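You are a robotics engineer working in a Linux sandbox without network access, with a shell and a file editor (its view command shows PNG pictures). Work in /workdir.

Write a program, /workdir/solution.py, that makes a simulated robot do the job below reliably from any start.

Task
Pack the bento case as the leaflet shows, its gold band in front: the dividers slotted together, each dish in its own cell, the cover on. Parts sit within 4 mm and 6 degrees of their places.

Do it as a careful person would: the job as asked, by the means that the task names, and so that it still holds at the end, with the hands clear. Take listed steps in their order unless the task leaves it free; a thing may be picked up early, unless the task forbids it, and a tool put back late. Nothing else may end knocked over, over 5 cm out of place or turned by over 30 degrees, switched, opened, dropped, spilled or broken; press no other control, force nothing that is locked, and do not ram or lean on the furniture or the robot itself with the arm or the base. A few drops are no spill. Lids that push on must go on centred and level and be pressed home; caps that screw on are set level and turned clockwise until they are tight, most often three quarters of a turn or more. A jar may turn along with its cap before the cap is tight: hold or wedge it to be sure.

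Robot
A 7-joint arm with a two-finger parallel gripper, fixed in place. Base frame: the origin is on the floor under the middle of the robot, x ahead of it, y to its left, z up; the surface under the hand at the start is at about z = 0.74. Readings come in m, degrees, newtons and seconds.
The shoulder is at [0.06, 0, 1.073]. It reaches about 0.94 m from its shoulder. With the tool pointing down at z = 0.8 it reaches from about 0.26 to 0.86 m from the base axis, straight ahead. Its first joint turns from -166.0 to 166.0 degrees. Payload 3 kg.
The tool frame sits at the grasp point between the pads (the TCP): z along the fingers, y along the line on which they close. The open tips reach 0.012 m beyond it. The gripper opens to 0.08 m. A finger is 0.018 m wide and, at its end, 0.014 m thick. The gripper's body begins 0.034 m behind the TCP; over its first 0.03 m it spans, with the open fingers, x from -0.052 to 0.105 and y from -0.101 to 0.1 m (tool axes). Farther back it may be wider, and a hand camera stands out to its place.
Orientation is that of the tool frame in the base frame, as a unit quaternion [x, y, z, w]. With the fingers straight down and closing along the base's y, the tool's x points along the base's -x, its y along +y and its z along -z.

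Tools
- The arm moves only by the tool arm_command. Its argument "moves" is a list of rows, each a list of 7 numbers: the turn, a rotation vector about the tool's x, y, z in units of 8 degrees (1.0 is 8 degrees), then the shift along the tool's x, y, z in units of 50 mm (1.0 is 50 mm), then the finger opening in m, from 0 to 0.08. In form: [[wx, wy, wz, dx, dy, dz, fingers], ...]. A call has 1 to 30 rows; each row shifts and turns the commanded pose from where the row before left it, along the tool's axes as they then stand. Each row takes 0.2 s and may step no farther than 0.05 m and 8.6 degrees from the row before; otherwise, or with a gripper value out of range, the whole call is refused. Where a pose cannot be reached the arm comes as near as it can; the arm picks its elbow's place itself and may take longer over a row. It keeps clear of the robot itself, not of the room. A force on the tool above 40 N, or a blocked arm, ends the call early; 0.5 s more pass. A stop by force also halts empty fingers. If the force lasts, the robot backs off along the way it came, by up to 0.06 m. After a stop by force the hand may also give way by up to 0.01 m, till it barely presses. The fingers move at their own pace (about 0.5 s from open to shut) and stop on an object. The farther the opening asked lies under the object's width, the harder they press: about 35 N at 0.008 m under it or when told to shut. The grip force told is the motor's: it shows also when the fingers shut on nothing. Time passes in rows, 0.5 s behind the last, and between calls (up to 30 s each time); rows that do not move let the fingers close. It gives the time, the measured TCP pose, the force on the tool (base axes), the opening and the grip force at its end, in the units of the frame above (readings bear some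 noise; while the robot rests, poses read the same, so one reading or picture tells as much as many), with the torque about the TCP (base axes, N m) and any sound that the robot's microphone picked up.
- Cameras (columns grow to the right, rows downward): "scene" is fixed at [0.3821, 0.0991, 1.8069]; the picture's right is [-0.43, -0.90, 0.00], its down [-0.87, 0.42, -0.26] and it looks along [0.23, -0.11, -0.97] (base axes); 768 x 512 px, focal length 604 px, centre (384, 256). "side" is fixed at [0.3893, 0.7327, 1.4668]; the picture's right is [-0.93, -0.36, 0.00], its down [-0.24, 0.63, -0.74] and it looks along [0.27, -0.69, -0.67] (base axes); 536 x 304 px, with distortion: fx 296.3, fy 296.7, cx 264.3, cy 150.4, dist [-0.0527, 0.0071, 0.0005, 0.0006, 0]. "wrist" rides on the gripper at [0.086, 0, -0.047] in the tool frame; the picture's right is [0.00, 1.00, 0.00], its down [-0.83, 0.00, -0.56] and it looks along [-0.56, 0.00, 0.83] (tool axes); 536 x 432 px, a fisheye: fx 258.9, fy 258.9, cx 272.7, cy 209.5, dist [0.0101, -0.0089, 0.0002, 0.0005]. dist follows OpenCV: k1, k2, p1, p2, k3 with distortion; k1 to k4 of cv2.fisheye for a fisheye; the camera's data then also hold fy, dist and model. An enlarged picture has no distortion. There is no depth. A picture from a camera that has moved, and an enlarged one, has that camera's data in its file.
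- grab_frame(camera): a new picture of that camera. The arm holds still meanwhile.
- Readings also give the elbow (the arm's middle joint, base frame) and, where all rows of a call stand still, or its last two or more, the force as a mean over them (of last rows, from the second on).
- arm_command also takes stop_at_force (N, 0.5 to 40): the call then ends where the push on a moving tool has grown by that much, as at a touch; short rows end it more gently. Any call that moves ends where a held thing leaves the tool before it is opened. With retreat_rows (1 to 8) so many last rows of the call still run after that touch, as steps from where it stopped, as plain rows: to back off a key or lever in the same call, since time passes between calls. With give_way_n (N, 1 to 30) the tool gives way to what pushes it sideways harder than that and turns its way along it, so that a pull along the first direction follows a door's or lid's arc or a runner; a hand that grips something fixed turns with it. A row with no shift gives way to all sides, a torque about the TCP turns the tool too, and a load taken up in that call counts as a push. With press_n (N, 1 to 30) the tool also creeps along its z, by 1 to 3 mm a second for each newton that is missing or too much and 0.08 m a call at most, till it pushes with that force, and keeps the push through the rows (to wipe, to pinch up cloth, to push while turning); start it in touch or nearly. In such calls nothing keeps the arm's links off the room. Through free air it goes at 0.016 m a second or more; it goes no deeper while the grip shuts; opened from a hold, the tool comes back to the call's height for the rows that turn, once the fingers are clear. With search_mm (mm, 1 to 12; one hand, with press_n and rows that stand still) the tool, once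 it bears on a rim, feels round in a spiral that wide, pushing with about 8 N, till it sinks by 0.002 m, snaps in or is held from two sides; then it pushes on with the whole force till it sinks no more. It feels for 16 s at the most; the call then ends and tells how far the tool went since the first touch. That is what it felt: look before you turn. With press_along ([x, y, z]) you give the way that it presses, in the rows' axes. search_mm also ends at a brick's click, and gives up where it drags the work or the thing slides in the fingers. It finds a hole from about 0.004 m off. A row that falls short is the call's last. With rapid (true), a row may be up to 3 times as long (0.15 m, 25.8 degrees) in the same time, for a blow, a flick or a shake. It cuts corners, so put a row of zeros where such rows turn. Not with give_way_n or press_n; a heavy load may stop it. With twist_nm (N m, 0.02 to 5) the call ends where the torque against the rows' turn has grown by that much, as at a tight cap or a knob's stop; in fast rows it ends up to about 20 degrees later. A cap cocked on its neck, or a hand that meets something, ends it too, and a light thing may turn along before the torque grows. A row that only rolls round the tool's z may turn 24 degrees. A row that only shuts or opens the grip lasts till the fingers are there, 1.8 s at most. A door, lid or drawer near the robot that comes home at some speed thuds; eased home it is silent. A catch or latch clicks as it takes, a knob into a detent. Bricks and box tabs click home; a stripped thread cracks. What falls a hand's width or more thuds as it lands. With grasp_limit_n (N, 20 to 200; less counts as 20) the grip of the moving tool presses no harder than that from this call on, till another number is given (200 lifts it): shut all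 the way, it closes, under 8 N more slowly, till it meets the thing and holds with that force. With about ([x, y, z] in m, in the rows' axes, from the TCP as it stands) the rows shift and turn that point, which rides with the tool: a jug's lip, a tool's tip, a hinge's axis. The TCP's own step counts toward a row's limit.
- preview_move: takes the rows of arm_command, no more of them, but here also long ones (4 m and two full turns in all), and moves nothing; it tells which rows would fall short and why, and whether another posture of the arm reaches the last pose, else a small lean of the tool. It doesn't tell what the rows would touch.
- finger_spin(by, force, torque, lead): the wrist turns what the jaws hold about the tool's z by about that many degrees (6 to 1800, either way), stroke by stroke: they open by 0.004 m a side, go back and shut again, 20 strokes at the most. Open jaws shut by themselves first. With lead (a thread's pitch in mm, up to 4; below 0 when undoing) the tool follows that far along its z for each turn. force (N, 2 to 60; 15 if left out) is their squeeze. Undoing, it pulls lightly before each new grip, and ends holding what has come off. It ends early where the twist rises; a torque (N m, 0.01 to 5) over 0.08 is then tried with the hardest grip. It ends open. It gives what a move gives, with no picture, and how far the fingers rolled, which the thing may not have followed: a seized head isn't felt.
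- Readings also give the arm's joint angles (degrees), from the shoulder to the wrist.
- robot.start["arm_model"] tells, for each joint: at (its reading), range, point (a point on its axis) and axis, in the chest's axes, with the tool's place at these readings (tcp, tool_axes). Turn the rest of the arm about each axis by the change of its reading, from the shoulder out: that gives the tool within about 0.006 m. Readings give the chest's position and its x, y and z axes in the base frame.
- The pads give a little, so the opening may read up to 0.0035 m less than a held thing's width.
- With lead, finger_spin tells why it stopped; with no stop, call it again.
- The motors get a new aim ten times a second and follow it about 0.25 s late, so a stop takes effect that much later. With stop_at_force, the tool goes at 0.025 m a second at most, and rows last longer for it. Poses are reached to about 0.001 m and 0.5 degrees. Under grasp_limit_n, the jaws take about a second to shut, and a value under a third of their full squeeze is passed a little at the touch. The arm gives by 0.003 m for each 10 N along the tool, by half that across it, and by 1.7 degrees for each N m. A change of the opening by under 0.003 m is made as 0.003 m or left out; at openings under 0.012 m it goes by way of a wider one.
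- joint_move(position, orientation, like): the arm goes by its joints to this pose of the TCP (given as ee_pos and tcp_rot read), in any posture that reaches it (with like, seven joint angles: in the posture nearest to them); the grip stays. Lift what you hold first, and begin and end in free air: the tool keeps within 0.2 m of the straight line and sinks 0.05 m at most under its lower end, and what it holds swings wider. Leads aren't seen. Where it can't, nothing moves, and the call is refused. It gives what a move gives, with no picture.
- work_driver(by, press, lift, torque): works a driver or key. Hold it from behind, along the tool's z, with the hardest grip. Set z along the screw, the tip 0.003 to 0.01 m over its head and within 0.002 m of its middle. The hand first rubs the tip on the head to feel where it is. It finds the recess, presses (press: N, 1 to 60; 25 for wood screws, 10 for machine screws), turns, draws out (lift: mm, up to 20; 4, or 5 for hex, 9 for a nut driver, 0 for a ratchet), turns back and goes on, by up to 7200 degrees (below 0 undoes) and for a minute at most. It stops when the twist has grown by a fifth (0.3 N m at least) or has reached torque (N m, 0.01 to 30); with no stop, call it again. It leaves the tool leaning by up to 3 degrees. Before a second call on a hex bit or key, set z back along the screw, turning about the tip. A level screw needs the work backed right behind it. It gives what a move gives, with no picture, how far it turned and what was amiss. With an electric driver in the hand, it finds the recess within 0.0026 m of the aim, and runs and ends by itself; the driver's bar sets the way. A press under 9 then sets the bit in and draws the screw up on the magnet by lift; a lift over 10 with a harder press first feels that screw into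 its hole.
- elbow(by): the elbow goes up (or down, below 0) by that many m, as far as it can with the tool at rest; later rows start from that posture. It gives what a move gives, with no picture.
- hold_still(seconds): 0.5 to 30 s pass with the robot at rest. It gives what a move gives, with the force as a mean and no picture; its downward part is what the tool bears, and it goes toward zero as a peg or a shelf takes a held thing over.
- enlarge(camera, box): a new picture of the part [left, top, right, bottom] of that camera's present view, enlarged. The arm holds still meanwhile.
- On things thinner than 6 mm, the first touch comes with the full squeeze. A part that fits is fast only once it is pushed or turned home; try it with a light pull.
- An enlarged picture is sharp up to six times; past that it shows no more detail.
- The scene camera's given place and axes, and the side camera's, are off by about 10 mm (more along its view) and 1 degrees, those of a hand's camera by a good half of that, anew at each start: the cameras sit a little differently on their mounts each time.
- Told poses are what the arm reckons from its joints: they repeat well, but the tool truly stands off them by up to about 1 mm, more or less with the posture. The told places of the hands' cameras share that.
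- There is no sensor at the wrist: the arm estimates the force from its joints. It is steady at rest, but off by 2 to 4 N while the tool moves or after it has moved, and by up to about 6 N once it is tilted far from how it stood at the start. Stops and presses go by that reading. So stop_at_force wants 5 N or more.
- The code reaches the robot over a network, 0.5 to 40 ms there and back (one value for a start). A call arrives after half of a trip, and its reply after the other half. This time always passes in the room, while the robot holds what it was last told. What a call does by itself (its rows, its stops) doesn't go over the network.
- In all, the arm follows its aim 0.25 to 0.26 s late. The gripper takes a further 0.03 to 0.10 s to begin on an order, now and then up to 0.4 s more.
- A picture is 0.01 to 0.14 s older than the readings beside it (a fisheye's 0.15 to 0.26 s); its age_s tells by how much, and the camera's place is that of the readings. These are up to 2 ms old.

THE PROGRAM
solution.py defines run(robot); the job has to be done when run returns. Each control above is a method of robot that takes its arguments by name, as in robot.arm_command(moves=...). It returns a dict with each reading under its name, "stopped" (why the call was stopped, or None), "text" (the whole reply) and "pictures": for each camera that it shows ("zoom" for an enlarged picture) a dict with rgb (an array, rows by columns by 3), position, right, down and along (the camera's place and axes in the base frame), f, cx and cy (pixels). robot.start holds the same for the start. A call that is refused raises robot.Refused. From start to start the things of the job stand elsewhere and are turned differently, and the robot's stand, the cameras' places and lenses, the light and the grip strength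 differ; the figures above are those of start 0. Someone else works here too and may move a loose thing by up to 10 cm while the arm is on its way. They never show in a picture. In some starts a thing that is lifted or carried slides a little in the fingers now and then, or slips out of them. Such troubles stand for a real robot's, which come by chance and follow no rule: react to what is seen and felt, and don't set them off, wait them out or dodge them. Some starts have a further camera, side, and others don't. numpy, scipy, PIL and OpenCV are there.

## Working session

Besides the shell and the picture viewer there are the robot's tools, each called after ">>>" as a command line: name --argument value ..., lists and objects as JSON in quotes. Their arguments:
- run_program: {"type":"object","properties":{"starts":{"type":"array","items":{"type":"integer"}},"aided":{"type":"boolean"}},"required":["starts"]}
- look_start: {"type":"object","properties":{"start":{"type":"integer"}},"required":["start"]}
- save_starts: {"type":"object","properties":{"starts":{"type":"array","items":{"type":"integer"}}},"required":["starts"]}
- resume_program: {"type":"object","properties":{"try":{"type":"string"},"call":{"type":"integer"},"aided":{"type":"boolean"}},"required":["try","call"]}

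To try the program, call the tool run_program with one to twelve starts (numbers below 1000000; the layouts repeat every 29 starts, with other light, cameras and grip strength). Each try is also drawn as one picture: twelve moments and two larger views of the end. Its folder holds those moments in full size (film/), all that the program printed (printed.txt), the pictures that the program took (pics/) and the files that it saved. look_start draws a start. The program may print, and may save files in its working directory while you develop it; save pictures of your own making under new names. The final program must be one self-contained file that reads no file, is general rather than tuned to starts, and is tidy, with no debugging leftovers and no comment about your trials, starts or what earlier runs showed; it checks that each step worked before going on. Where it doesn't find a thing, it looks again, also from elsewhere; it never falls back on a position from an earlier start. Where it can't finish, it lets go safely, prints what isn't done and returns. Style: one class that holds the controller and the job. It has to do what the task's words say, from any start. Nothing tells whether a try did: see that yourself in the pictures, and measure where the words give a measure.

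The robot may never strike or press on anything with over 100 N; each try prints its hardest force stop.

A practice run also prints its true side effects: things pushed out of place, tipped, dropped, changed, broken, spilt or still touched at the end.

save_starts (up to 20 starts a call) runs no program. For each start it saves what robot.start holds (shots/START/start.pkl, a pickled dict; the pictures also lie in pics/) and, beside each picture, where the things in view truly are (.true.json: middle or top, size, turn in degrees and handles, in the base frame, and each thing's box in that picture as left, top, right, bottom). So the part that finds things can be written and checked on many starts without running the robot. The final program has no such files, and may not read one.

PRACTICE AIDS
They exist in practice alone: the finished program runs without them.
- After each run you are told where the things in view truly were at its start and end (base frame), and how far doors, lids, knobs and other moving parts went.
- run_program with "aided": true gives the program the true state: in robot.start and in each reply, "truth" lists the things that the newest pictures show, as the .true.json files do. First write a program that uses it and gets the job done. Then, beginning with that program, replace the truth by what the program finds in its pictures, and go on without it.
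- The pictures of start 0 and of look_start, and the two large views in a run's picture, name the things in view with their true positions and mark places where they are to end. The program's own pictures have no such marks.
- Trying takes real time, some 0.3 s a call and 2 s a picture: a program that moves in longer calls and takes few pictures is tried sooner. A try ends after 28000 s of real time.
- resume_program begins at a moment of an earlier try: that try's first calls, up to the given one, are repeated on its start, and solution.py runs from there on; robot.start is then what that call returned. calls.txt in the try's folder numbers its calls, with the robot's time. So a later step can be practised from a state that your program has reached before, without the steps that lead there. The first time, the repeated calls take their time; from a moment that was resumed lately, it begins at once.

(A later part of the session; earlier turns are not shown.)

>>> run_program --starts '[112,113,114,115,116,117,118,119,120,121]' --aided true

```text
start 112: the program ran to its end; ended at 516 s after 359 calls; force stops 0; side effects: none; picture: runs/030_start112/film.png
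truly, at the start (base frame, m): bento case middle [0.561, 0.401, 0.756], turned -39.0 degrees; long green divider middle [0.302, 0.717, 0.761], turned 45.0 degrees; short pale divider middle [0.264, 0.755, 0.761], turned 45.0 degrees; long green divider middle [0.321, 0.697, 0.761], turned 45.0 degrees; short pale divider middle [0.283, 0.736, 0.761], turned 45.0 degrees; clear cover middle [0.416, 0.603, 0.79], turned -45.0 degrees; blue omelette dish middle [0.83, 0.18, 0.764], turned -45.0 degrees; yellow black bean dish middle [0.773, 0.343, 0.764], turned -45.0 degrees; green radish dish middle [0.722, 0.183, 0.764], turned -45.0 degrees; teal carrot dish middle [0.882, 0.232, 0.764], turned -45.0 degrees; purple knotweed dish middle [0.667, 0.239, 0.764], turned -45.0 degrees; white pork dish middle [0.828, 0.287, 0.764], turned -45.0 degrees; pink soy bean dish middle [0.777, 0.128, 0.764], turned -45.0 degrees; brown rice dish middle [0.72, 0.291, 0.764], turned -45.0 degrees; orange plum dish middle [0.781, 0.216, 0.764], turned 132.0 degrees
truly, at the end (base frame, m): bento case middle [0.566, 0.401, 0.756], turned -39.0 degrees; long green divider middle [0.548, 0.379, 0.76], turned 141.0 degrees; short pale divider middle [0.543, 0.421, 0.76], turned 51.0 degrees; long green divider middle [0.584, 0.423, 0.76], turned 141.0 degrees; short pale divider middle [0.59, 0.382, 0.76], turned 51.0 degrees; clear cover middle [0.567, 0.401, 0.789], turned -39.0 degrees; blue omelette dish middle [0.555, 0.484, 0.77], turned -39.0 degrees; yellow black bean dish middle [0.603, 0.445, 0.77], turned -41.0 degrees; green radish dish middle [0.651, 0.407, 0.77], turned -38.0 degrees; teal carrot dish middle [0.52, 0.44, 0.77], turned -39.0 degrees; purple knotweed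 dish middle [0.567, 0.402, 0.77], turned -38.0 degrees; white pork dish middle [0.613, 0.363, 0.77], turned -38.0 degrees; pink soy bean dish middle [0.484, 0.397, 0.77], turned -39.0 degrees; brown rice dish middle [0.531, 0.358, 0.77], turned -39.0 degrees; orange plum dish middle [0.58, 0.319, 0.77], turned -38.0 degrees; bento leaflet middle [0.756, 0.597, 0.873], turned -46.0 degrees
Done: the bento case is packed.

start 113: the program ran to its end; ended at 521 s after 366 calls; force stops 0; side effects: none; picture: runs/030_start113/film.png
truly, at the start (base frame, m): bento case middle [0.652, -0.045, 0.756], turned -90.0 degrees; long green divider middle [0.683, 0.352, 0.761], turned -1.0 degrees; short pale divider middle [0.684, 0.406, 0.761], turned -1.0 degrees; long green divider middle [0.683, 0.325, 0.761], turned -1.0 degrees; short pale divider middle [0.684, 0.379, 0.761], turned -1.0 degrees; clear cover middle [0.68, 0.191, 0.79], turned -91.0 degrees; blue omelette dish middle [0.675, -0.408, 0.764], turned -90.0 degrees; yellow black bean dish middle [0.749, -0.252, 0.764], turned -90.0 degrees; green radish dish middle [0.601, -0.33, 0.764], turned -90.0 degrees; teal carrot dish middle [0.749, -0.408, 0.764], turned -90.0 degrees; purple knotweed dish middle [0.601, -0.252, 0.764], turned -90.0 degrees; white pork dish middle [0.749, -0.33, 0.764], turned -90.0 degrees; pink soy bean dish middle [0.601, -0.408, 0.764], turned -90.0 degrees; brown rice dish middle [0.675, -0.252, 0.764], turned -90.0 degrees; orange plum dish middle [0.675, -0.33, 0.764], turned -90.0 degrees; divider board middle [0.681, 0.256, 0.749], turned -91.0 degrees
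truly, at the end (base frame, m): bento case middle [0.657, -0.048, 0.756], turned -90.0 degrees; long green divider middle [0.629, -0.048, 0.76], turned 90.0 degrees; short pale divider middle [0.657, -0.078, 0.76], turned 0.0 degrees; long green divider middle [0.685, -0.048, 0.76], turned 90.0 degrees; short pale divider middle [0.657, -0.017, 0.76], turned 0.0 degrees; clear cover middle [0.657, -0.048, 0.789], turned -90.0 degrees; blue omelette dish middle [0.713, 0.013, 0.77], turned -90.0 degrees; yellow black bean dish middle [0.714, -0.048, 0.77], turned -89.0 degrees; green radish dish middle [0.715, -0.107, 0.77], turned -89.0 degrees; teal carrot dish middle [0.657, 0.014, 0.77], turned -90.0 degrees; purple knotweed dish middle [0.658, -0.047, 0.77], turned -89.0 degrees; white pork dish middle [0.657, -0.109, 0.77], turned -90.0 degrees; pink soy bean dish middle [0.6, 0.014, 0.77], turned -90.0 degrees; brown rice dish middle [0.601, -0.047, 0.77], turned -89.0 degrees; orange plum dish middle [0.6, -0.109, 0.77], turned -89.0 degrees; bento leaflet middle [0.944, -0.046, 0.873], turned -87.0 degrees
Done: the bento case is packed.

start 114: the program ran to its end; ended at 521 s after 366 calls; force stops 0; side effects: none; picture: runs/030_start114/film.png
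truly, at the start (base frame, m): bento case middle [0.537, 0.46, 0.756], turned -45.0 degrees; long green divider middle [0.228, 0.729, 0.761], turned 54.0 degrees; short pale divider middle [0.184, 0.76, 0.761], turned 54.0 degrees; long green divider middle [0.25, 0.713, 0.761], turned 54.0 degrees; short pale divider middle [0.206, 0.744, 0.761], turned 54.0 degrees; clear cover middle [0.359, 0.635, 0.79], turned -36.0 degrees; blue omelette dish middle [0.795, 0.22, 0.764], turned -44.0 degrees; yellow black bean dish middle [0.734, 0.381, 0.764], turned -44.0 degrees; green radish dish middle [0.688, 0.22, 0.764], turned -44.0 degrees; teal carrot dish middle [0.846, 0.273, 0.764], turned -44.0 degrees; purple knotweed dish middle [0.631, 0.274, 0.764], turned -44.0 degrees; white pork dish middle [0.79, 0.327, 0.764], turned -44.0 degrees; pink soy bean dish middle [0.744, 0.166, 0.764], turned -44.0 degrees; brown rice dish middle [0.683, 0.328, 0.764], turned -44.0 degrees; orange plum dish middle [0.739, 0.274, 0.764], turned -44.0 degrees; divider board middle [0.306, 0.673, 0.749], turned -36.0 degrees
truly, at the end (base frame, m): bento case middle [0.538, 0.459, 0.756], turned -45.0 degrees; long green divider middle [0.518, 0.439, 0.76], turned 135.0 degrees; short pale divider middle [0.516, 0.481, 0.76], turned 45.0 degrees; long green divider middle [0.558, 0.479, 0.76], turned 135.0 degrees; short pale divider middle [0.559, 0.437, 0.76], turned 45.0 degrees; clear cover middle [0.538, 0.459, 0.789], turned -45.0 degrees; blue omelette dish middle [0.535, 0.54, 0.77], turned -46.0 degrees; yellow black bean dish middle [0.578, 0.499, 0.77], turned -45.0 degrees; green radish dish middle [0.621, 0.456, 0.77], turned -45.0 degrees; teal carrot dish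 middle [0.496, 0.503, 0.77], turned -45.0 degrees; purple knotweed dish middle [0.538, 0.458, 0.77], turned -45.0 degrees; white pork dish middle [0.581, 0.415, 0.77], turned -46.0 degrees; pink soy bean dish middle [0.456, 0.462, 0.77], turned -46.0 degrees; brown rice dish middle [0.499, 0.421, 0.77], turned -45.0 degrees; orange plum dish middle [0.541, 0.376, 0.77], turned -44.0 degrees; bento leaflet middle [0.766, 0.621, 0.873], turned -38.0 degrees
Done: the bento case is packed.

start 115: the program ran to its end; ended at 483 s after 340 calls; force stops 0; side effects: none; picture: runs/030_start115/film.png
truly, at the start (base frame, m): bento case middle [0.613, -0.016, 0.756], turned -90.0 degrees; long green divider middle [0.585, 0.394, 0.761], turned 4.0 degrees; short pale divider middle [0.581, 0.448, 0.761], turned 4.0 degrees; long green divider middle [0.587, 0.367, 0.761], turned 4.0 degrees; short pale divider middle [0.583, 0.421, 0.761], turned 4.0 degrees; clear cover middle [0.596, 0.233, 0.79], turned -86.0 degrees; blue omelette dish middle [0.605, -0.368, 0.764], turned -97.0 degrees; yellow black bean dish middle [0.698, -0.223, 0.764], turned -97.0 degrees; green radish dish middle [0.541, -0.281, 0.764], turned -97.0 degrees; teal carrot dish middle [0.678, -0.377, 0.764], turned -97.0 degrees; purple knotweed dish middle [0.551, -0.204, 0.764], turned -97.0 degrees; white pork dish middle [0.688, -0.3, 0.764], turned -97.0 degrees; pink soy bean dish middle [0.531, -0.358, 0.764], turned -97.0 degrees; brown rice dish middle [0.625, -0.213, 0.764], turned -97.0 degrees; orange plum dish middle [0.615, -0.291, 0.764], turned -97.0 degrees; square steel tray middle [0.615, -0.291, 0.75], turned -97.0 degrees
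truly, at the end (base frame, m): bento case middle [0.617, -0.018, 0.756], turned -89.0 degrees; long green divider middle [0.588, -0.018, 0.76], turned 91.0 degrees; short pale divider middle [0.616, 0.013, 0.76], turned 1.0 degrees; long green divider middle [0.645, -0.017, 0.76], turned 91.0 degrees; short pale divider middle [0.617, -0.048, 0.76], turned 1.0 degrees; clear cover middle [0.616, -0.018, 0.789], turned -89.0 degrees; blue omelette dish middle [0.673, 0.044, 0.77], turned -90.0 degrees; yellow black bean dish middle [0.674, -0.016, 0.77], turned -88.0 degrees; green radish dish middle [0.675, -0.078, 0.77], turned -88.0 degrees; teal carrot dish middle [0.615, 0.043, 0.77], turned -89.0 degrees; purple knotweed dish middle [0.617, -0.018, 0.77], turned -89.0 degrees; white pork dish middle [0.617, -0.08, 0.77], turned -90.0 degrees; pink soy bean dish middle [0.56, 0.041, 0.77], turned -90.0 degrees; brown rice dish middle [0.561, -0.02, 0.77], turned -88.0 degrees; orange plum dish middle [0.561, -0.081, 0.77], turned -89.0 degrees; bento leaflet middle [0.894, -0.015, 0.873], turned -90.0 degrees
Done: the bento case is packed.

start 116: the program ran to its end; ended at 491 s after 352 calls; force stops 0; side effects: none; picture: runs/030_start116/film.png
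truly, at the start (base frame, m): bento case middle [0.633, -0.018, 0.756], turned -95.0 degrees; long green divider middle [0.698, 0.396, 0.761], turned -2.0 degrees; short pale divider middle [0.699, 0.45, 0.761], turned -2.0 degrees; long green divider middle [0.697, 0.369, 0.761], turned -2.0 degrees; short pale divider middle [0.698, 0.423, 0.761], turned -2.0 degrees; clear cover middle [0.679, 0.227, 0.79], turned 174.0 degrees; blue omelette dish middle [0.659, -0.362, 0.764], turned -91.0 degrees; yellow black bean dish middle [0.735, -0.208, 0.764], turned -91.0 degrees; green radish dish middle [0.586, -0.283, 0.764], turned -91.0 degrees; teal carrot dish middle [0.733, -0.364, 0.764], turned -91.0 degrees; purple knotweed dish middle [0.587, -0.205, 0.764], turned -91.0 degrees; white pork dish middle [0.734, -0.286, 0.764], turned -91.0 degrees; pink soy bean dish middle [0.585, -0.361, 0.764], turned -91.0 degrees; brown rice dish middle [0.661, -0.206, 0.764], turned -91.0 degrees; orange plum dish middle [0.66, -0.284, 0.764], turned -91.0 degrees
truly, at the end (base frame, m): bento case middle [0.634, -0.021, 0.756], turned -95.0 degrees; long green divider middle [0.606, -0.019, 0.76], turned 85.0 degrees; short pale divider middle [0.632, -0.052, 0.76], turned -5.0 degrees; long green divider middle [0.662, -0.024, 0.76], turned 85.0 degrees; short pale divider middle [0.637, 0.01, 0.76], turned -5.0 degrees; clear cover middle [0.633, -0.021, 0.789], turned 85.0 degrees; blue omelette dish middle [0.696, 0.034, 0.77], turned -96.0 degrees; yellow black bean dish middle [0.69, -0.027, 0.77], turned -94.0 degrees; green radish dish middle [0.685, -0.088, 0.77], turned -93.0 degrees; teal carrot dish middle [0.64, 0.038, 0.77], turned -95.0 degrees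; purple knotweed dish middle [0.634, -0.023, 0.77], turned -95.0 degrees; white pork dish middle [0.628, -0.082, 0.77], turned -96.0 degrees; pink soy bean dish middle [0.583, 0.043, 0.77], turned -96.0 degrees; brown rice dish middle [0.577, -0.018, 0.77], turned -94.0 degrees; orange plum dish middle [0.573, -0.078, 0.77], turned -95.0 degrees; bento leaflet middle [0.932, 0.009, 0.873], turned -90.0 degrees
Done: the bento case is packed.

start 117: the program ran to its end; ended at 543 s after 385 calls; force stops 0; side effects: none; picture: runs/030_start117/film.png
truly, at the start (base frame, m): bento case middle [0.537, 0.46, 0.756], turned -45.0 degrees; long green divider middle [0.252, 0.745, 0.761], turned 51.0 degrees; short pale divider middle [0.21, 0.779, 0.761], turned 51.0 degrees; long green divider middle [0.273, 0.728, 0.761], turned 51.0 degrees; short pale divider middle [0.231, 0.762, 0.761], turned 51.0 degrees; clear cover middle [0.377, 0.644, 0.79], turned -39.0 degrees; blue omelette dish middle [0.79, 0.207, 0.764], turned -54.0 degrees; yellow black bean dish middle [0.759, 0.377, 0.764], turned -54.0 degrees; green radish dish middle [0.684, 0.227, 0.764], turned -54.0 degrees; teal carrot dish middle [0.85, 0.25, 0.764], turned -54.0 degrees; purple knotweed dish middle [0.638, 0.291, 0.764], turned -54.0 degrees; white pork dish middle [0.804, 0.314, 0.764], turned -54.0 degrees; pink soy bean dish middle [0.73, 0.164, 0.764], turned -54.0 degrees; brown rice dish middle [0.699, 0.334, 0.764], turned -54.0 degrees; orange plum dish middle [0.744, 0.27, 0.764], turned -54.0 degrees
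truly, at the end (base frame, m): bento case middle [0.538, 0.46, 0.756], turned -45.0 degrees; long green divider middle [0.558, 0.48, 0.76], turned 135.0 degrees; short pale divider middle [0.56, 0.439, 0.76], turned 45.0 degrees; long green divider middle [0.518, 0.44, 0.76], turned 135.0 degrees; short pale divider middle [0.516, 0.482, 0.76], turned 45.0 degrees; clear cover middle [0.538, 0.459, 0.789], turned -45.0 degrees; blue omelette dish middle [0.535, 0.543, 0.77], turned -45.0 degrees; yellow black bean dish middle [0.578, 0.498, 0.77], turned -45.0 degrees; green radish dish middle [0.622, 0.456, 0.77], turned -45.0 degrees; teal carrot dish middle [0.495, 0.503, 0.77], turned -45.0 degrees; purple knotweed dish middle [0.538, 0.462, 0.77], turned -45.0 degrees; white pork dish middle [0.581, 0.416, 0.77], turned -45.0 degrees; pink soy bean dish middle [0.456, 0.465, 0.77], turned -47.0 degrees; brown rice dish middle [0.5, 0.42, 0.77], turned -45.0 degrees; orange plum dish middle [0.541, 0.376, 0.77], turned -45.0 degrees; bento leaflet middle [0.752, 0.647, 0.873], turned -46.0 degrees
Done: the bento case is packed.

start 118: the program ran to its end; ended at 544 s after 391 calls; force stops 0; side effects: none; picture: runs/030_start118/film.png
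truly, at the start (base frame, m): bento case middle [0.647, -0.071, 0.756], turned -87.0 degrees; long green divider middle [0.707, 0.343, 0.761], turned -1.0 degrees; short pale divider middle [0.708, 0.397, 0.761], turned -1.0 degrees; long green divider middle [0.707, 0.316, 0.761], turned -1.0 degrees; short pale divider middle [0.708, 0.37, 0.761], turned -1.0 degrees; clear cover middle [0.705, 0.182, 0.79], turned -91.0 degrees; blue omelette dish middle [0.659, -0.421, 0.764], turned -86.0 degrees; yellow black bean dish middle [0.723, -0.261, 0.764], turned -86.0 degrees; green radish dish middle [0.58, -0.348, 0.764], turned -86.0 degrees; teal carrot dish middle [0.733, -0.416, 0.764], turned -86.0 degrees; purple knotweed dish middle [0.575, -0.27, 0.764], turned -86.0 degrees; white pork dish middle [0.728, -0.339, 0.764], turned -86.0 degrees; pink soy bean dish middle [0.585, -0.426, 0.764], turned -86.0 degrees; brown rice dish middle [0.649, -0.265, 0.764], turned -86.0 degrees; orange plum dish middle [0.661, -0.327, 0.764], turned -171.0 degrees
truly, at the end (base frame, m): bento case middle [0.649, -0.076, 0.756], turned -86.0 degrees; long green divider middle [0.621, -0.078, 0.76], turned 94.0 degrees; short pale divider middle [0.651, -0.106, 0.76], turned 4.0 degrees; long green divider middle [0.677, -0.074, 0.76], turned 94.0 degrees; short pale divider middle [0.647, -0.045, 0.76], turned 4.0 degrees; clear cover middle [0.65, -0.077, 0.789], turned -86.0 degrees; blue omelette dish middle [0.701, -0.013, 0.77], turned -85.0 degrees; yellow black bean dish middle [0.704, -0.075, 0.77], turned -86.0 degrees; green radish dish middle [0.71, -0.135, 0.77], turned -85.0 degrees; teal carrot dish middle [0.645, -0.017, 0.77], turned -87.0 degrees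; purple knotweed dish middle [0.648, -0.077, 0.77], turned -87.0 degrees; white pork dish middle [0.652, -0.14, 0.77], turned -86.0 degrees; pink soy bean dish middle [0.589, -0.02, 0.77], turned -87.0 degrees; brown rice dish middle [0.593, -0.081, 0.77], turned -85.0 degrees; orange plum dish middle [0.597, -0.141, 0.77], turned -86.0 degrees; bento leaflet middle [0.946, -0.064, 0.873], turned -90.0 degrees
Done: the bento case is packed.

start 119: the program ran to its end; ended at 474 s after 343 calls; force stops 0; side effects: none; picture: runs/030_start119/film.png
truly, at the start (base frame, m): bento case middle [0.604, -0.008, 0.756], turned -91.0 degrees; long green divider middle [0.615, 0.396, 0.761], turned -2.0 degrees; short pale divider middle [0.617, 0.449, 0.761], turned -2.0 degrees; long green divider middle [0.614, 0.369, 0.761], turned -2.0 degrees; short pale divider middle [0.616, 0.422, 0.761], turned -2.0 degrees; clear cover middle [0.609, 0.235, 0.79], turned -92.0 degrees; blue omelette dish middle [0.617, -0.361, 0.764], turned -82.0 degrees; yellow black bean dish middle [0.668, -0.196, 0.764], turned -82.0 degrees; green radish dish middle [0.533, -0.294, 0.764], turned -82.0 degrees; teal carrot dish middle [0.69, -0.351, 0.764], turned -82.0 degrees; purple knotweed dish middle [0.522, -0.217, 0.764], turned -82.0 degrees; white pork dish middle [0.679, -0.274, 0.764], turned -82.0 degrees; pink soy bean dish middle [0.544, -0.372, 0.764], turned -82.0 degrees; brown rice dish middle [0.595, -0.207, 0.764], turned -82.0 degrees; orange plum dish middle [0.606, -0.284, 0.764], turned -82.0 degrees; square steel tray middle [0.606, -0.284, 0.75], turned -82.0 degrees
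truly, at the end (base frame, m): bento case middle [0.608, -0.012, 0.756], turned -92.0 degrees; long green divider middle [0.58, -0.01, 0.76], turned 88.0 degrees; short pale divider middle [0.608, -0.042, 0.76], turned -2.0 degrees; long green divider middle [0.637, -0.012, 0.76], turned 88.0 degrees; short pale divider middle [0.609, 0.019, 0.76], turned -2.0 degrees; clear cover middle [0.609, -0.012, 0.789], turned -92.0 degrees; blue omelette dish middle [0.667, 0.047, 0.77], turned -92.0 degrees; yellow black bean dish middle [0.665, -0.013, 0.77], turned -91.0 degrees; green radish dish middle [0.663, -0.076, 0.77], turned -91.0 degrees; teal carrot dish middle [0.609, 0.049, 0.77], turned -90.0 degrees; purple knotweed dish middle [0.608, -0.012, 0.77], turned -92.0 degrees; white pork dish middle [0.606, -0.074, 0.77], turned -92.0 degrees; pink soy bean dish middle [0.554, 0.051, 0.77], turned -90.0 degrees; brown rice dish middle [0.552, -0.01, 0.77], turned -91.0 degrees; orange plum dish middle [0.55, -0.072, 0.77], turned -92.0 degrees; bento leaflet middle [0.872, -0.009, 0.873], turned -90.0 degrees
Done: the bento case is packed.

start 120: the program ran to its end; ended at 541 s after 386 calls; force stops 0; side effects: none; picture: runs/030_start120/film.png
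truly, at the start (base frame, m): bento case middle [0.523, 0.456, 0.756], turned -45.0 degrees; long green divider middle [0.24, 0.735, 0.761], turned 44.0 degrees; short pale divider middle [0.203, 0.774, 0.761], turned 44.0 degrees; long green divider middle [0.259, 0.715, 0.761], turned 44.0 degrees; short pale divider middle [0.222, 0.754, 0.761], turned 44.0 degrees; clear cover middle [0.352, 0.619, 0.79], turned -46.0 degrees; blue omelette dish middle [0.79, 0.216, 0.764], turned -52.0 degrees; yellow black bean dish middle [0.751, 0.384, 0.764], turned -52.0 degrees; green radish dish middle [0.683, 0.231, 0.764], turned -52.0 degrees; teal carrot dish middle [0.848, 0.262, 0.764], turned -52.0 degrees; purple knotweed dish middle [0.635, 0.292, 0.764], turned -52.0 degrees; white pork dish middle [0.799, 0.323, 0.764], turned -52.0 degrees; pink soy bean dish middle [0.732, 0.17, 0.764], turned -52.0 degrees; brown rice dish middle [0.693, 0.338, 0.764], turned -52.0 degrees; orange plum dish middle [0.741, 0.277, 0.764], turned -52.0 degrees
truly, at the end (base frame, m): bento case middle [0.524, 0.454, 0.756], turned -44.0 degrees; long green divider middle [0.504, 0.433, 0.76], turned 136.0 degrees; short pale divider middle [0.546, 0.433, 0.76], turned 45.0 degrees; long green divider middle [0.544, 0.474, 0.76], turned 136.0 degrees; short pale divider middle [0.502, 0.475, 0.76], turned 46.0 degrees; clear cover middle [0.525, 0.454, 0.789], turned -44.0 degrees; blue omelette dish middle [0.521, 0.536, 0.77], turned -45.0 degrees; yellow black bean dish middle [0.562, 0.494, 0.77], turned -43.0 degrees; green radish dish middle [0.608, 0.45, 0.77], turned -43.0 degrees; teal carrot dish middle [0.482, 0.499, 0.77], turned -45.0 degrees; purple knotweed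 dish middle [0.525, 0.453, 0.77], turned -43.0 degrees; white pork dish middle [0.57, 0.41, 0.77], turned -45.0 degrees; pink soy bean dish middle [0.442, 0.455, 0.77], turned -45.0 degrees; brown rice dish middle [0.486, 0.413, 0.77], turned -43.0 degrees; orange plum dish middle [0.529, 0.372, 0.77], turned -43.0 degrees; bento leaflet middle [0.724, 0.67, 0.873], turned -49.0 degrees
Done: the bento case is packed.

start 121: the program ran to its end; ended at 507 s after 358 calls; force stops 0; side effects: none; picture: runs/030_start121/film.png
truly, at the start (base frame, m): bento case middle [0.613, -0.115, 0.756], turned -88.0 degrees; long green divider middle [0.609, 0.298, 0.761], turned -5.0 degrees; short pale divider middle [0.614, 0.352, 0.761], turned -5.0 degrees; long green divider middle [0.607, 0.271, 0.761], turned -5.0 degrees; short pale divider middle [0.612, 0.325, 0.761], turned -5.0 degrees; clear cover middle [0.594, 0.138, 0.79], turned -95.0 degrees; blue omelette dish middle [0.602, -0.467, 0.764], turned -95.0 degrees; yellow black bean dish middle [0.69, -0.318, 0.764], turned -95.0 degrees; green radish dish middle [0.535, -0.382, 0.764], turned -95.0 degrees; teal carrot dish middle [0.676, -0.474, 0.764], turned -95.0 degrees; purple knotweed dish middle [0.542, -0.305, 0.764], turned -95.0 degrees; white pork dish middle [0.683, -0.396, 0.764], turned -95.0 degrees; pink soy bean dish middle [0.528, -0.46, 0.764], turned -95.0 degrees; brown rice dish middle [0.616, -0.311, 0.764], turned -95.0 degrees; orange plum dish middle [0.609, -0.389, 0.764], turned -95.0 degrees
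truly, at the end (base frame, m): bento case middle [0.618, -0.12, 0.756], turned -89.0 degrees; long green divider middle [0.59, -0.12, 0.76], turned 91.0 degrees; short pale divider middle [0.62, -0.15, 0.76], turned 1.0 degrees; long green divider middle [0.647, -0.119, 0.76], turned 91.0 degrees; short pale divider middle [0.618, -0.089, 0.76], turned 1.0 degrees; clear cover middle [0.619, -0.119, 0.789], turned -89.0 degrees; blue omelette dish middle [0.674, -0.057, 0.77], turned -89.0 degrees; yellow black bean dish middle [0.675, -0.119, 0.77], turned -87.0 degrees; green radish dish middle [0.678, -0.178, 0.77], turned -88.0 degrees; teal carrot dish middle [0.618, -0.058, 0.77], turned -89.0 degrees; purple knotweed dish middle [0.619, -0.12, 0.77], turned -90.0 degrees; white pork dish middle [0.62, -0.181, 0.77], turned -89.0 degrees; pink soy bean dish middle [0.561, -0.059, 0.77], turned -89.0 degrees; brown rice dish middle [0.563, -0.12, 0.77], turned -88.0 degrees; orange plum dish middle [0.562, -0.183, 0.77], turned -89.0 degrees; bento leaflet middle [0.898, -0.078, 0.873], turned -89.0 degrees
Done: the bento case is packed.
```

```bash
cd /workdir; python dev/sm.py 030 | cut -c1-230
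```

```text
== 030_start112 ['Done: the bento case is packed.'] t 514
  proud [0.0, -0.4, 0.0, -0.1] seated [(0.91, -1.4), (0.83, -0.4), (0.89, -0.0), (0.86, -1.4)]
  packed [0.3, 1.0, 0.4, 0.2, 2.3, 0.2, 0.9, 0.5, 0.5] grips 10 sync 16 cover [[0.0, 0.7008]] [0.4, 0.52, 0.55]
  true dishes 9 max 2.8 yaw [] div z [4.0, 4.0, 4.0, 4.0] cover [[1.0, 1.0, 33.0, 0.0, 0.0]]
== 030_start113 ['Done: the bento case is packed.'] t 518
  proud [-0.6, 23.6, -0.1, -0.1, -0.2] seated [(0.91, -1.1), (1.0, -0.1), (0.84, 0.4), (0.88, -1.6)]
  packed [1.1, 2.0, 0.6, 0.7, 0.6, 0.7, 0.1, 0.6, 0.3] grips 10 sync 16 cover [[0.0, 0.4014]] [0.48, 0.51, 0.44]
     [110] level 0.3993
     [413] MISSED 0.0 33.2
  true dishes 9 max 2.8 yaw [] div z [4.0, 4.0, 4.0, 4.0] cover [[0.0, 0.0, 33.0, 0.0, 0.0]]
== 030_start114 ['Done: the bento case is packed.'] t 518
  proud [1.9, -0.1, 0.3, 0.1] seated [(0.91, -0.1), (0.8, 0.6), (0.86, 1.7), (0.77, 0.4)]
  packed [0.8, 0.4, 0.4, 1.2, 0.6, 2.1, 0.3, 0.3, 1.0] grips 11 sync 17 cover [[0.0, 0.4892]] [0.4, 0.45, 0.44]
     [341] SLIPPED [0.7959, 0.2195, 0.8109]
  true dishes 9 max 1.4 yaw [] div z [4.0, 4.0, 4.0, 4.0] cover [[-0.0, 0.0, 33.0, 0.0, 0.0]]
== 030_start115 ['Done: the bento case is packed.'] t 480
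  proud [-0.2, 0.4, 0.3, 0.0] seated [(0.91, -1.6), (0.91, 0.3), (0.88, -0.4), (0.87, -1.8)]
  packed [0.4, 0.7, 0.4, 0.7, 0.2, 0.4, 1.1, 0.5, 0.9] grips 9 sync 14 cover [[0.0, 1.34]] [0.5, 0.59, 0.54]
  true dishes 9 max 1.4 yaw [] div z [4.0, 4.0, 4.0, 4.0] cover [[-0.0, -1.0, 33.0, 0.0, 0.0]]
== 030_start116 ['Done: the bento case is packed.'] t 488
  proud [-0.5, 1.9, 0.1, 0.0] seated [(0.91, -1.5), (0.91, 0.2), (0.76, 0.7), (0.9, -1.3)]
  packed [1.1, 0.7, 2.2, 0.9, 0.5, 0.6, 0.5, 0.9, 1.0] grips 10 sync 15 cover [[0.0, 2.11]] [0.46, 0.55, 0.6]
     [286] SLIPPED [0.5842, -0.3603, 0.8218]
  true dishes 9 max 2.2 yaw [] div z [4.0, 4.0, 4.0, 4.0] cover [[0.0, -1.0, 33.0, -180.0, 0.0]]
== 030_start117 ['Done: the bento case is packed.'] t 540
  proud [0.3, -0.0, -0.0, 0.1] seated [(0.91, -1.5), (0.85, 0.6), (0.9, 0.4), (0.76, -1.6)]
  packed [1.4, 0.8, 0.8, 1.2, 0.8, 0.4, 1.2, 0.4, 0.5] grips 12 sync 17 cover [[0.0, 1.64]] [0.42, 0.5, 0.46]
  true dishes 9 max 2.2 yaw [] div z [4.0, 4.0, 4.0, 4.0] cover [[1.0, -1.0, 33.0, 0.0, 0.0]]
== 030_start118 ['Done: the bento case is packed.'] t 541
  proud [2.2, 0.2, -0.4, 0.1] seated [(0.91, -1.3), (0.91, -0.5), (0.85, -0.2), (0.85, -1.2)]
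  packed [1.1, 0.8, 1.2, 0.7, 1.0, 2.3, 1.6, 2.2, 1.9] grips 12 sync 17 cover [[0.0, 1.79]] [0.37, 0.54, 0.59]
  true dishes 9 max 3.2 yaw [] div z [4.0, 4.0, 4.0, 4.0] cover [[1.0, 1.0, 33.0, 0.0, 0.0]]
== 030_start119 ['Done: the bento case is packed.'] t 472
  proud [-0.3, 3.1, -0.1, 2.7] seated [(0.91, -0.8), (0.86, 0.5), (0.75, 0.5), (0.89, -0.9)]
  packed [0.6, 0.6, 0.5, 0.4, 0.2, 0.7, 0.6, 0.1, 0.6] grips 9 sync 14 cover [[0.0, 1.74]] [0.55, 0.6, 0.45]
  true dishes 9 max 1.4 yaw [] div z [4.0, 4.0, 4.0, 4.0] cover [[-0.0, 1.0, 33.0, 0.0, 0.0]]
== 030_start120 ['Done: the bento case is packed.'] t 538
  proud [0.4, 0.3, 0.1, 0.0] seated [(0.91, -1.5), (0.83, 0.4), (0.88, 0.1), (0.88, -0.8)]
  packed [1.3, 1.6, 1.3, 1.2, 1.2, 1.0, 1.7, 1.9, 2.0] grips 12 sync 18 cover [[0.0, 0.644]] [0.47, 0.48, 0.53]
  true dishes 9 max 3.2 yaw [] div z [4.0, 4.0, 4.0, 4.0] cover [[1.0, 1.0, 33.0, 0.0, 0.0]]
== 030_start121 ['Done: the bento case is packed.'] t 504
  proud [-0.1, 0.2, 3.2, 4.8] seated [(0.91, -1.9), (0.96, -0.5), (0.88, -0.2), (0.88, -1.6)]
  packed [0.7, 2.4, 0.4, 0.2, 1.6, 0.8, 0.3, 0.5, 0.3] grips 10 sync 15 cover [[0.0, 1.77]] [0.51, 0.6, 0.6]
     [293] MISSED 0.0 24.6
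  true dishes 9 max 3.6 yaw [] div z [4.0, 4.0, 4.0, 4.0] cover [[-1.0, 1.0, 33.0, 0.0, 0.0]]
```

```bash
cd /workdir; for s in 118 120 121; do echo == $s; grep -E "took|set down|PACKED|TRUE.*dish| grip " runs/030_start$s/log.txt | sed -E 's/\] \[[0-9.-]+, [0-9.-]+, [0-9.-]+, [0-9.-]+, [0-9.-]+, [0-9.-]+, [0-9.-]+\]$/]/' | cut -c1-100; done
```

```text
== 118
[208] grip purple knotweed 1.0 -10.4 -0.0 0.0
[214] took [0.3387, -0.0163, 0.3938, -0.0914, -0.2103, 0.1857]
[222] set down 1.59 0.0462 [-0.3314, -0.3117, 0.0939, 0.0455, 0.1052, 0.3141]
[229] PACKED purple knotweed [0.18, -1.11, -0.58]
[234] grip green radish 1.0 -5.39 -0.0 0.0
[239] took [-0.1225, 0.1336, 0.0939, -0.0447, -0.1056, -0.088]
[249] set down 3.99 0.0459 [0.03, 0.69, 2.49, -0.05, -0.11, -0.08]
[256] PACKED green radish [0.7958, -0.0548, 0.0]
[260] grip brown rice 1.0 -14.89 -0.0 0.0
[265] took [-0.0822, -0.1265, -0.2061, 0.0161, -0.2558, 0.1664]
[274] set down 1.09 0.0462 [0.034, 0.3554, -0.4061, -0.1961, -0.1648, -0.1964]
[281] PACKED brown rice [1.11, -0.34, 0.0]
[286] grip pink soy bean 1.0 1.2 -0.0 0.0
[291] took [-0.2534, -0.2645, -0.006, 0.105, -0.0459, 0.062]
[301] set down 1.29 0.0462 [-0.0546, 0.5337, -0.2061, -0.0455, -0.1051, -0.245]
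[307] PACKED pink soy bean [0.7204, -0.0552, -0.3048]
[312] grip orange plum 1.0 -9.78 -0.0 -120.0
[318] took [-0.1604, 0.1533, 0.6939, 0.0541, 0.1011, 0.0232]
[328] set down 2.09 0.0459 [0.3345, 0.2349, 0.5939, 0.0377, -0.1082, 0.3603]
[334] PACKED orange plum [1.01, -0.05, 0.43]
[340] grip yellow black bean 1.0 -17.71 -0.0 0.0
[345] took [-0.0562, 0.0854, 0.394, 0.0608, -0.1503, -0.088]
[354] set down 1.69 0.0459 [0.3125, 0.1592, 0.1939, 0.165, -0.1959, -0.0554]
[360] grip yellow black bean 1.0 -31.78 -0.0 0.0
[366] took [0.3503, 0.0699, -0.006, -0.0, 0.0, -0.0639]
[373] set down 1.69 0.0459 [0.4924, 0.3737, 0.1939, -0.0454, -0.1053, -0.1969]
[380] grip yellow black bean 1.0 -31.74 -0.0 0.0
[385] took [0.3429, -0.2584, -0.006, -0.0454, -0.1053, -0.2085]
[392] set down 1.59 0.0459 [0.0059, 0.627, 0.0939, -0.0908, -0.2106, -0.1142]
[399] grip yellow black bean 1.0 -31.77 -0.0 0.0
[404] took [0.2804, -0.0684, 0.194, -0.0909, -0.2106, -0.1225]
[412] set down 1.69 0.0459 [-0.0097, 0.5764, 0.1939, -0.0908, -0.2106, -0.0949]
[418] PACKED yellow black bean [1.77, -1.48, 0.0]
[423] grip blue omelette 1.0 -3.23 -0.0 0.0
[428] took [0.1668, -0.3501, -0.5061, -0.1052, 0.0455, -0.0729]
[439] set down 4.59 0.0459 [-0.23, -0.3, 3.09, 0.21, -0.09, -0.28]
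[445] PACKED blue omelette [0.68, -1.47, 0.56]
[450] grip white pork 1.0 -11.66 -0.0 0.0
[455] took [0.0201, -0.6705, 0.2939, -0.1053, 0.0453, -0.1226]
[464] set down 1.79 0.0459 [-0.197, -0.159, 0.2939, -0.2559, -0.0143, -0.2831]
[470] PACKED white pork [1.56, -1.55, -0.08]
[475] grip teal carrot 1.0 -6.27 -3.0 0.0
[480] took [-0.266, -0.3522, -0.2061, 0.0055, -0.0603, 0.0927]
[490] set down 0.9939 0.0462 [0.3623, -0.2685, -0.5061, -0.0323, -0.1556, -0.0549]
[497] PACKED teal carrot [1.83, -0.48, -0.87]
TRUE blue omelette dish [ 1.  0. -2.] 1.0 0
TRUE yellow black bean dish [ 3. -1. -2.] 0.0 0
TRUE green radish dish [ 2.  1. -2.] 1.0 0
TRUE teal carrot dish [ 2.  0. -2.] -1.0 0
TRUE purple knotweed dish [ 1. -1. -2.] -1.0 0
TRUE white pork dish [ 3. -1. -2.] 0.0 0
TRUE pink soy bean dish [ 1. -0. -2.] -1.0 0
TRUE brown rice dish [ 1. -0. -2.] 1.0 0
TRUE orange plum dish [ 1. -1. -2.] 0.0 0
== 120
[202] grip purple knotweed 1.0 -32.4 -0.0 0.0
[207] took [-0.1533, -0.6499, 0.3439, 0.0734, 0.088, -0.1711]
[216] set down 1.44 0.0458 [-0.1728, 0.0639, -0.056, -0.0029, 0.162, -0.1902]
[222] grip purple knotweed 1.0 -41.39 -0.0 0.0
[228] took [0.0446, -0.3294, -0.056, -0.0029, 0.162, -0.1675]
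[235] set down 1.44 0.046 [0.0956, 0.073, -0.056, -0.0825, 0.0795, -0.1697]
[242] PACKED purple knotweed [1.03, -0.74, 0.77]
[246] grip green radish 1.0 -26.4 -0.0 0.0
[251] took [0.1107, -0.0572, 0.444, 0.1305, 0.3379, -0.0495]
[260] set down 1.74 0.0458 [0.2617, -0.0055, 0.244, 0.162, 0.0029, -0.1645]
[267] PACKED green radish [1.15, -1.07, -0.0]
[272] grip pink soy bean 1.0 -18.15 -0.0 0.0
[276] took [0.4379, 0.3756, 0.3442, 0.0746, 0.087, -0.125]
[286] set down 1.84 0.0458 [0.2985, -0.5071, 0.344, 0.0825, -0.0795, 0.1362]
[293] PACKED pink soy bean [0.7607, -0.9977, -0.0775]
[297] grip brown rice 1.0 -34.2 -0.0 0.0
[302] took [0.1259, -0.2027, 0.1441, -0.0729, -0.0883, 0.0649]
[311] set down 1.44 0.0458 [-0.0184, -0.1832, -0.056, -0.2415, -0.0854, -0.2553]
[317] grip brown rice 1.0 -41.31 -0.0 0.0
[322] took [-0.5028, 0.0903, 0.1441, -0.2415, -0.0855, -0.2375]
[330] set down 1.74 0.0458 [0.1116, 0.188, 0.244, -0.2415, -0.0855, -0.2279]
[336] PACKED brown rice [1.01, -0.67, 0.0]
[341] grip orange plum 1.0 -27.63 -0.0 0.0
[346] took [-0.4274, -0.2091, -0.0559, 0.1614, 0.0146, 0.0506]
[355] set down 1.54 0.0458 [0.0523, 0.4397, 0.044, 0.1591, 0.1649, -0.0402]
[361] PACKED orange plum [-0.34, 1.14, 0.36]
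[366] grip blue omelette 1.0 -20.69 -0.0 0.0
[371] took [-0.0105, -0.0352, 0.0441, -0.1616, -0.0127, -0.094]
[381] set down 1.54 0.046 [0.0833, 0.351, 0.044, -0.0794, -0.0826, 0.1653]
[387] PACKED blue omelette [0.9279, -0.2298, -0.7931]
[392] grip yellow black bean 1.0 50.03 -3.0 0.0
[398] took [-0.1633, 0.3047, -0.4558, -0.2496, -0.0854, -0.2234]
[407] set down 1.24 0.046 [0.2522, 0.0262, -0.256, -0.0926, 0.0939, 0.1624]
[413] PACKED yellow black bean [-0.72, -1.55, -0.0]
[418] grip white pork 1.0 -27.6 -9.0 0.0
[425] took [0.2269, -0.4781, 0.1441, 0.1275, -0.1345, -0.1538]
[434] set down 1.54 0.0458 [0.9245, 0.1935, 0.044, 0.0619, -0.1882, -0.0233]
[441] PACKED white pork [1.88, 0.14, -0.74]
[449] grip teal carrot 0.0 170.08 15.0 0.0
[457] took [0.011, -0.126, 0.344, -0.0799, 0.1259, -0.0966]
[463] set down 1.84 0.0458 [0.4153, 0.4316, 0.344, -0.0715, 0.1383, -0.2099]
[470] grip teal carrot 1.0 -26.59 -0.0 0.0
[479] took [-1.31, -0.31, 0.24, 0.07, 0.09, 0.1]
[489] set down 1.64 0.0458 [-1.16, 0.4, 0.14, 0.08, 0.08, -0.09]
[496] PACKED teal carrot [-0.92, 1.75, -0.99]
TRUE blue omelette dish [ 2.  1. -2.] -1.0 0
TRUE yellow black bean dish [-0. -1. -2.] 1.0 0
TRUE green radish dish [ 3. -0. -2.] 1.0 0
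TRUE teal carrot dish [-1.  3. -2.] -1.0 0
TRUE purple knotweed dish [ 1. -0. -2.] 1.0 0
TRUE white pork dish [ 3.  0. -2.] -1.0 0
TRUE pink soy bean dish [ 1. -0. -2.] -1.0 0
TRUE brown rice dish [ 1. -0. -2.] 1.0 0
TRUE orange plum dish [-0.  0. -2.] 1.0 0
== 121
[210] grip purple knotweed 1.0 -14.43 -0.0 0.0
[216] took [-0.0607, 0.3254, 0.0726, 0.1082, -0.0378, 0.0882]
[224] set down 1.67 0.0459 [0.7642, 0.6183, 0.1727, 0.1063, -0.0428, -0.0899]
[231] PACKED purple knotweed [0.55, 0.37, -1.21]
[236] grip green radish 1.0 -9.3 -0.0 0.0
[241] took [0.4171, 0.3348, -0.1274, 0.0364, 0.1087, 0.0094]
[250] set down 1.27 0.0459 [-0.2248, 0.4624, -0.2273, 0.192, 0.1699, -0.0913]
[257] PACKED green radish [-1.64, 1.69, -0.0]
[261] grip brown rice 1.0 -18.86 -0.0 0.0
[267] took [-0.1851, -0.3239, 0.1726, -0.1815, -0.1809, 0.0094]
[276] set down 1.27 0.0459 [-0.2706, -0.1124, -0.2273, -0.1492, -0.0636, 0.0472]
[283] PACKED brown rice [-0.4149, -0.0227, -0.0]
[288] grip pink soy bean 1.0 -2.98 -0.0 0.0
[308] grip pink soy bean 1.0 -17.2 -0.0 0.0
[314] took [-0.2666, -0.1699, -0.3273, 0.1104, -0.0306, 0.1857]
[323] set down 0.7727 0.0459 [-0.4156, 0.1435, -0.7273, -0.2555, -0.0207, -0.0853]
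[331] PACKED pink soy bean [-0.2409, 0.0189, -0.5332]
[336] grip orange plum 1.0 -12.66 -0.0 0.0
[341] took [-0.1703, -0.0057, 0.1726, -0.0731, -0.2171, 0.0054]
[350] set down 1.57 0.0459 [0.3351, -0.1233, 0.0727, -0.1491, -0.0635, -0.179]
[356] PACKED orange plum [0.92, -1.32, -1.04]
[361] grip yellow black bean 1.0 -21.33 -0.0 0.0
[366] took [-0.1934, 0.1432, -0.2273, -0.2172, 0.0728, 0.1607]
[376] set down 5.77 0.0459 [0.69, 0.35, 4.27, 0.06, -0.15, 0.14]
[383] PACKED yellow black bean [0.6723, 0.4263, 0.1426]
[388] grip blue omelette 1.0 -6.89 -0.0 0.0
[394] took [-0.3489, -0.1844, -0.3273, -0.0369, -0.1085, 0.0913]
[404] set down 1.17 0.0459 [0.104, 0.5437, -0.3273, -0.2127, 0.0852, 0.2694]
[410] PACKED blue omelette [0.0472, 0.2611, -0.7579]
[415] grip white pork 1.0 -15.27 -0.0 0.0
[420] took [-0.2411, 0.0505, -0.3274, -0.0368, -0.1085, 0.0965]
[429] set down 1.07 0.0459 [-0.0365, 0.0676, -0.4273, 0.1492, 0.0636, 0.0319]
[435] PACKED white pork [-0.3956, 0.371, -0.7815]
[440] grip teal carrot 1.0 -9.83 -0.0 0.0
[445] took [0.1635, 0.1071, 0.0726, -0.0372, -0.1084, -0.001]
[455] set down 1.37 0.0459 [-0.3054, 0.22, -0.1273, 0.0428, 0.1063, -0.0838]
[461] PACKED teal carrot [-0.3447, -0.0194, -0.5826]
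TRUE blue omelette dish [-1.  1. -2.] 0.0 0
TRUE yellow black bean dish [-0.  1. -2.] 2.0 0
TRUE green radish dish [-2.  3. -2.] 1.0 0
TRUE teal carrot dish [-1.  1. -2.] 0.0 0
TRUE purple knotweed dish [ 0.  1. -2.] -1.0 0
TRUE white pork dish [ 0.  1. -2.] 0.0 0
TRUE pink soy bean dish [-1. -0. -2.] 0.0 0
TRUE brown rice dish [-1.  1. -2.] 1.0 0
TRUE orange plum dish [ 1. -1. -2.] 0.0 0
```

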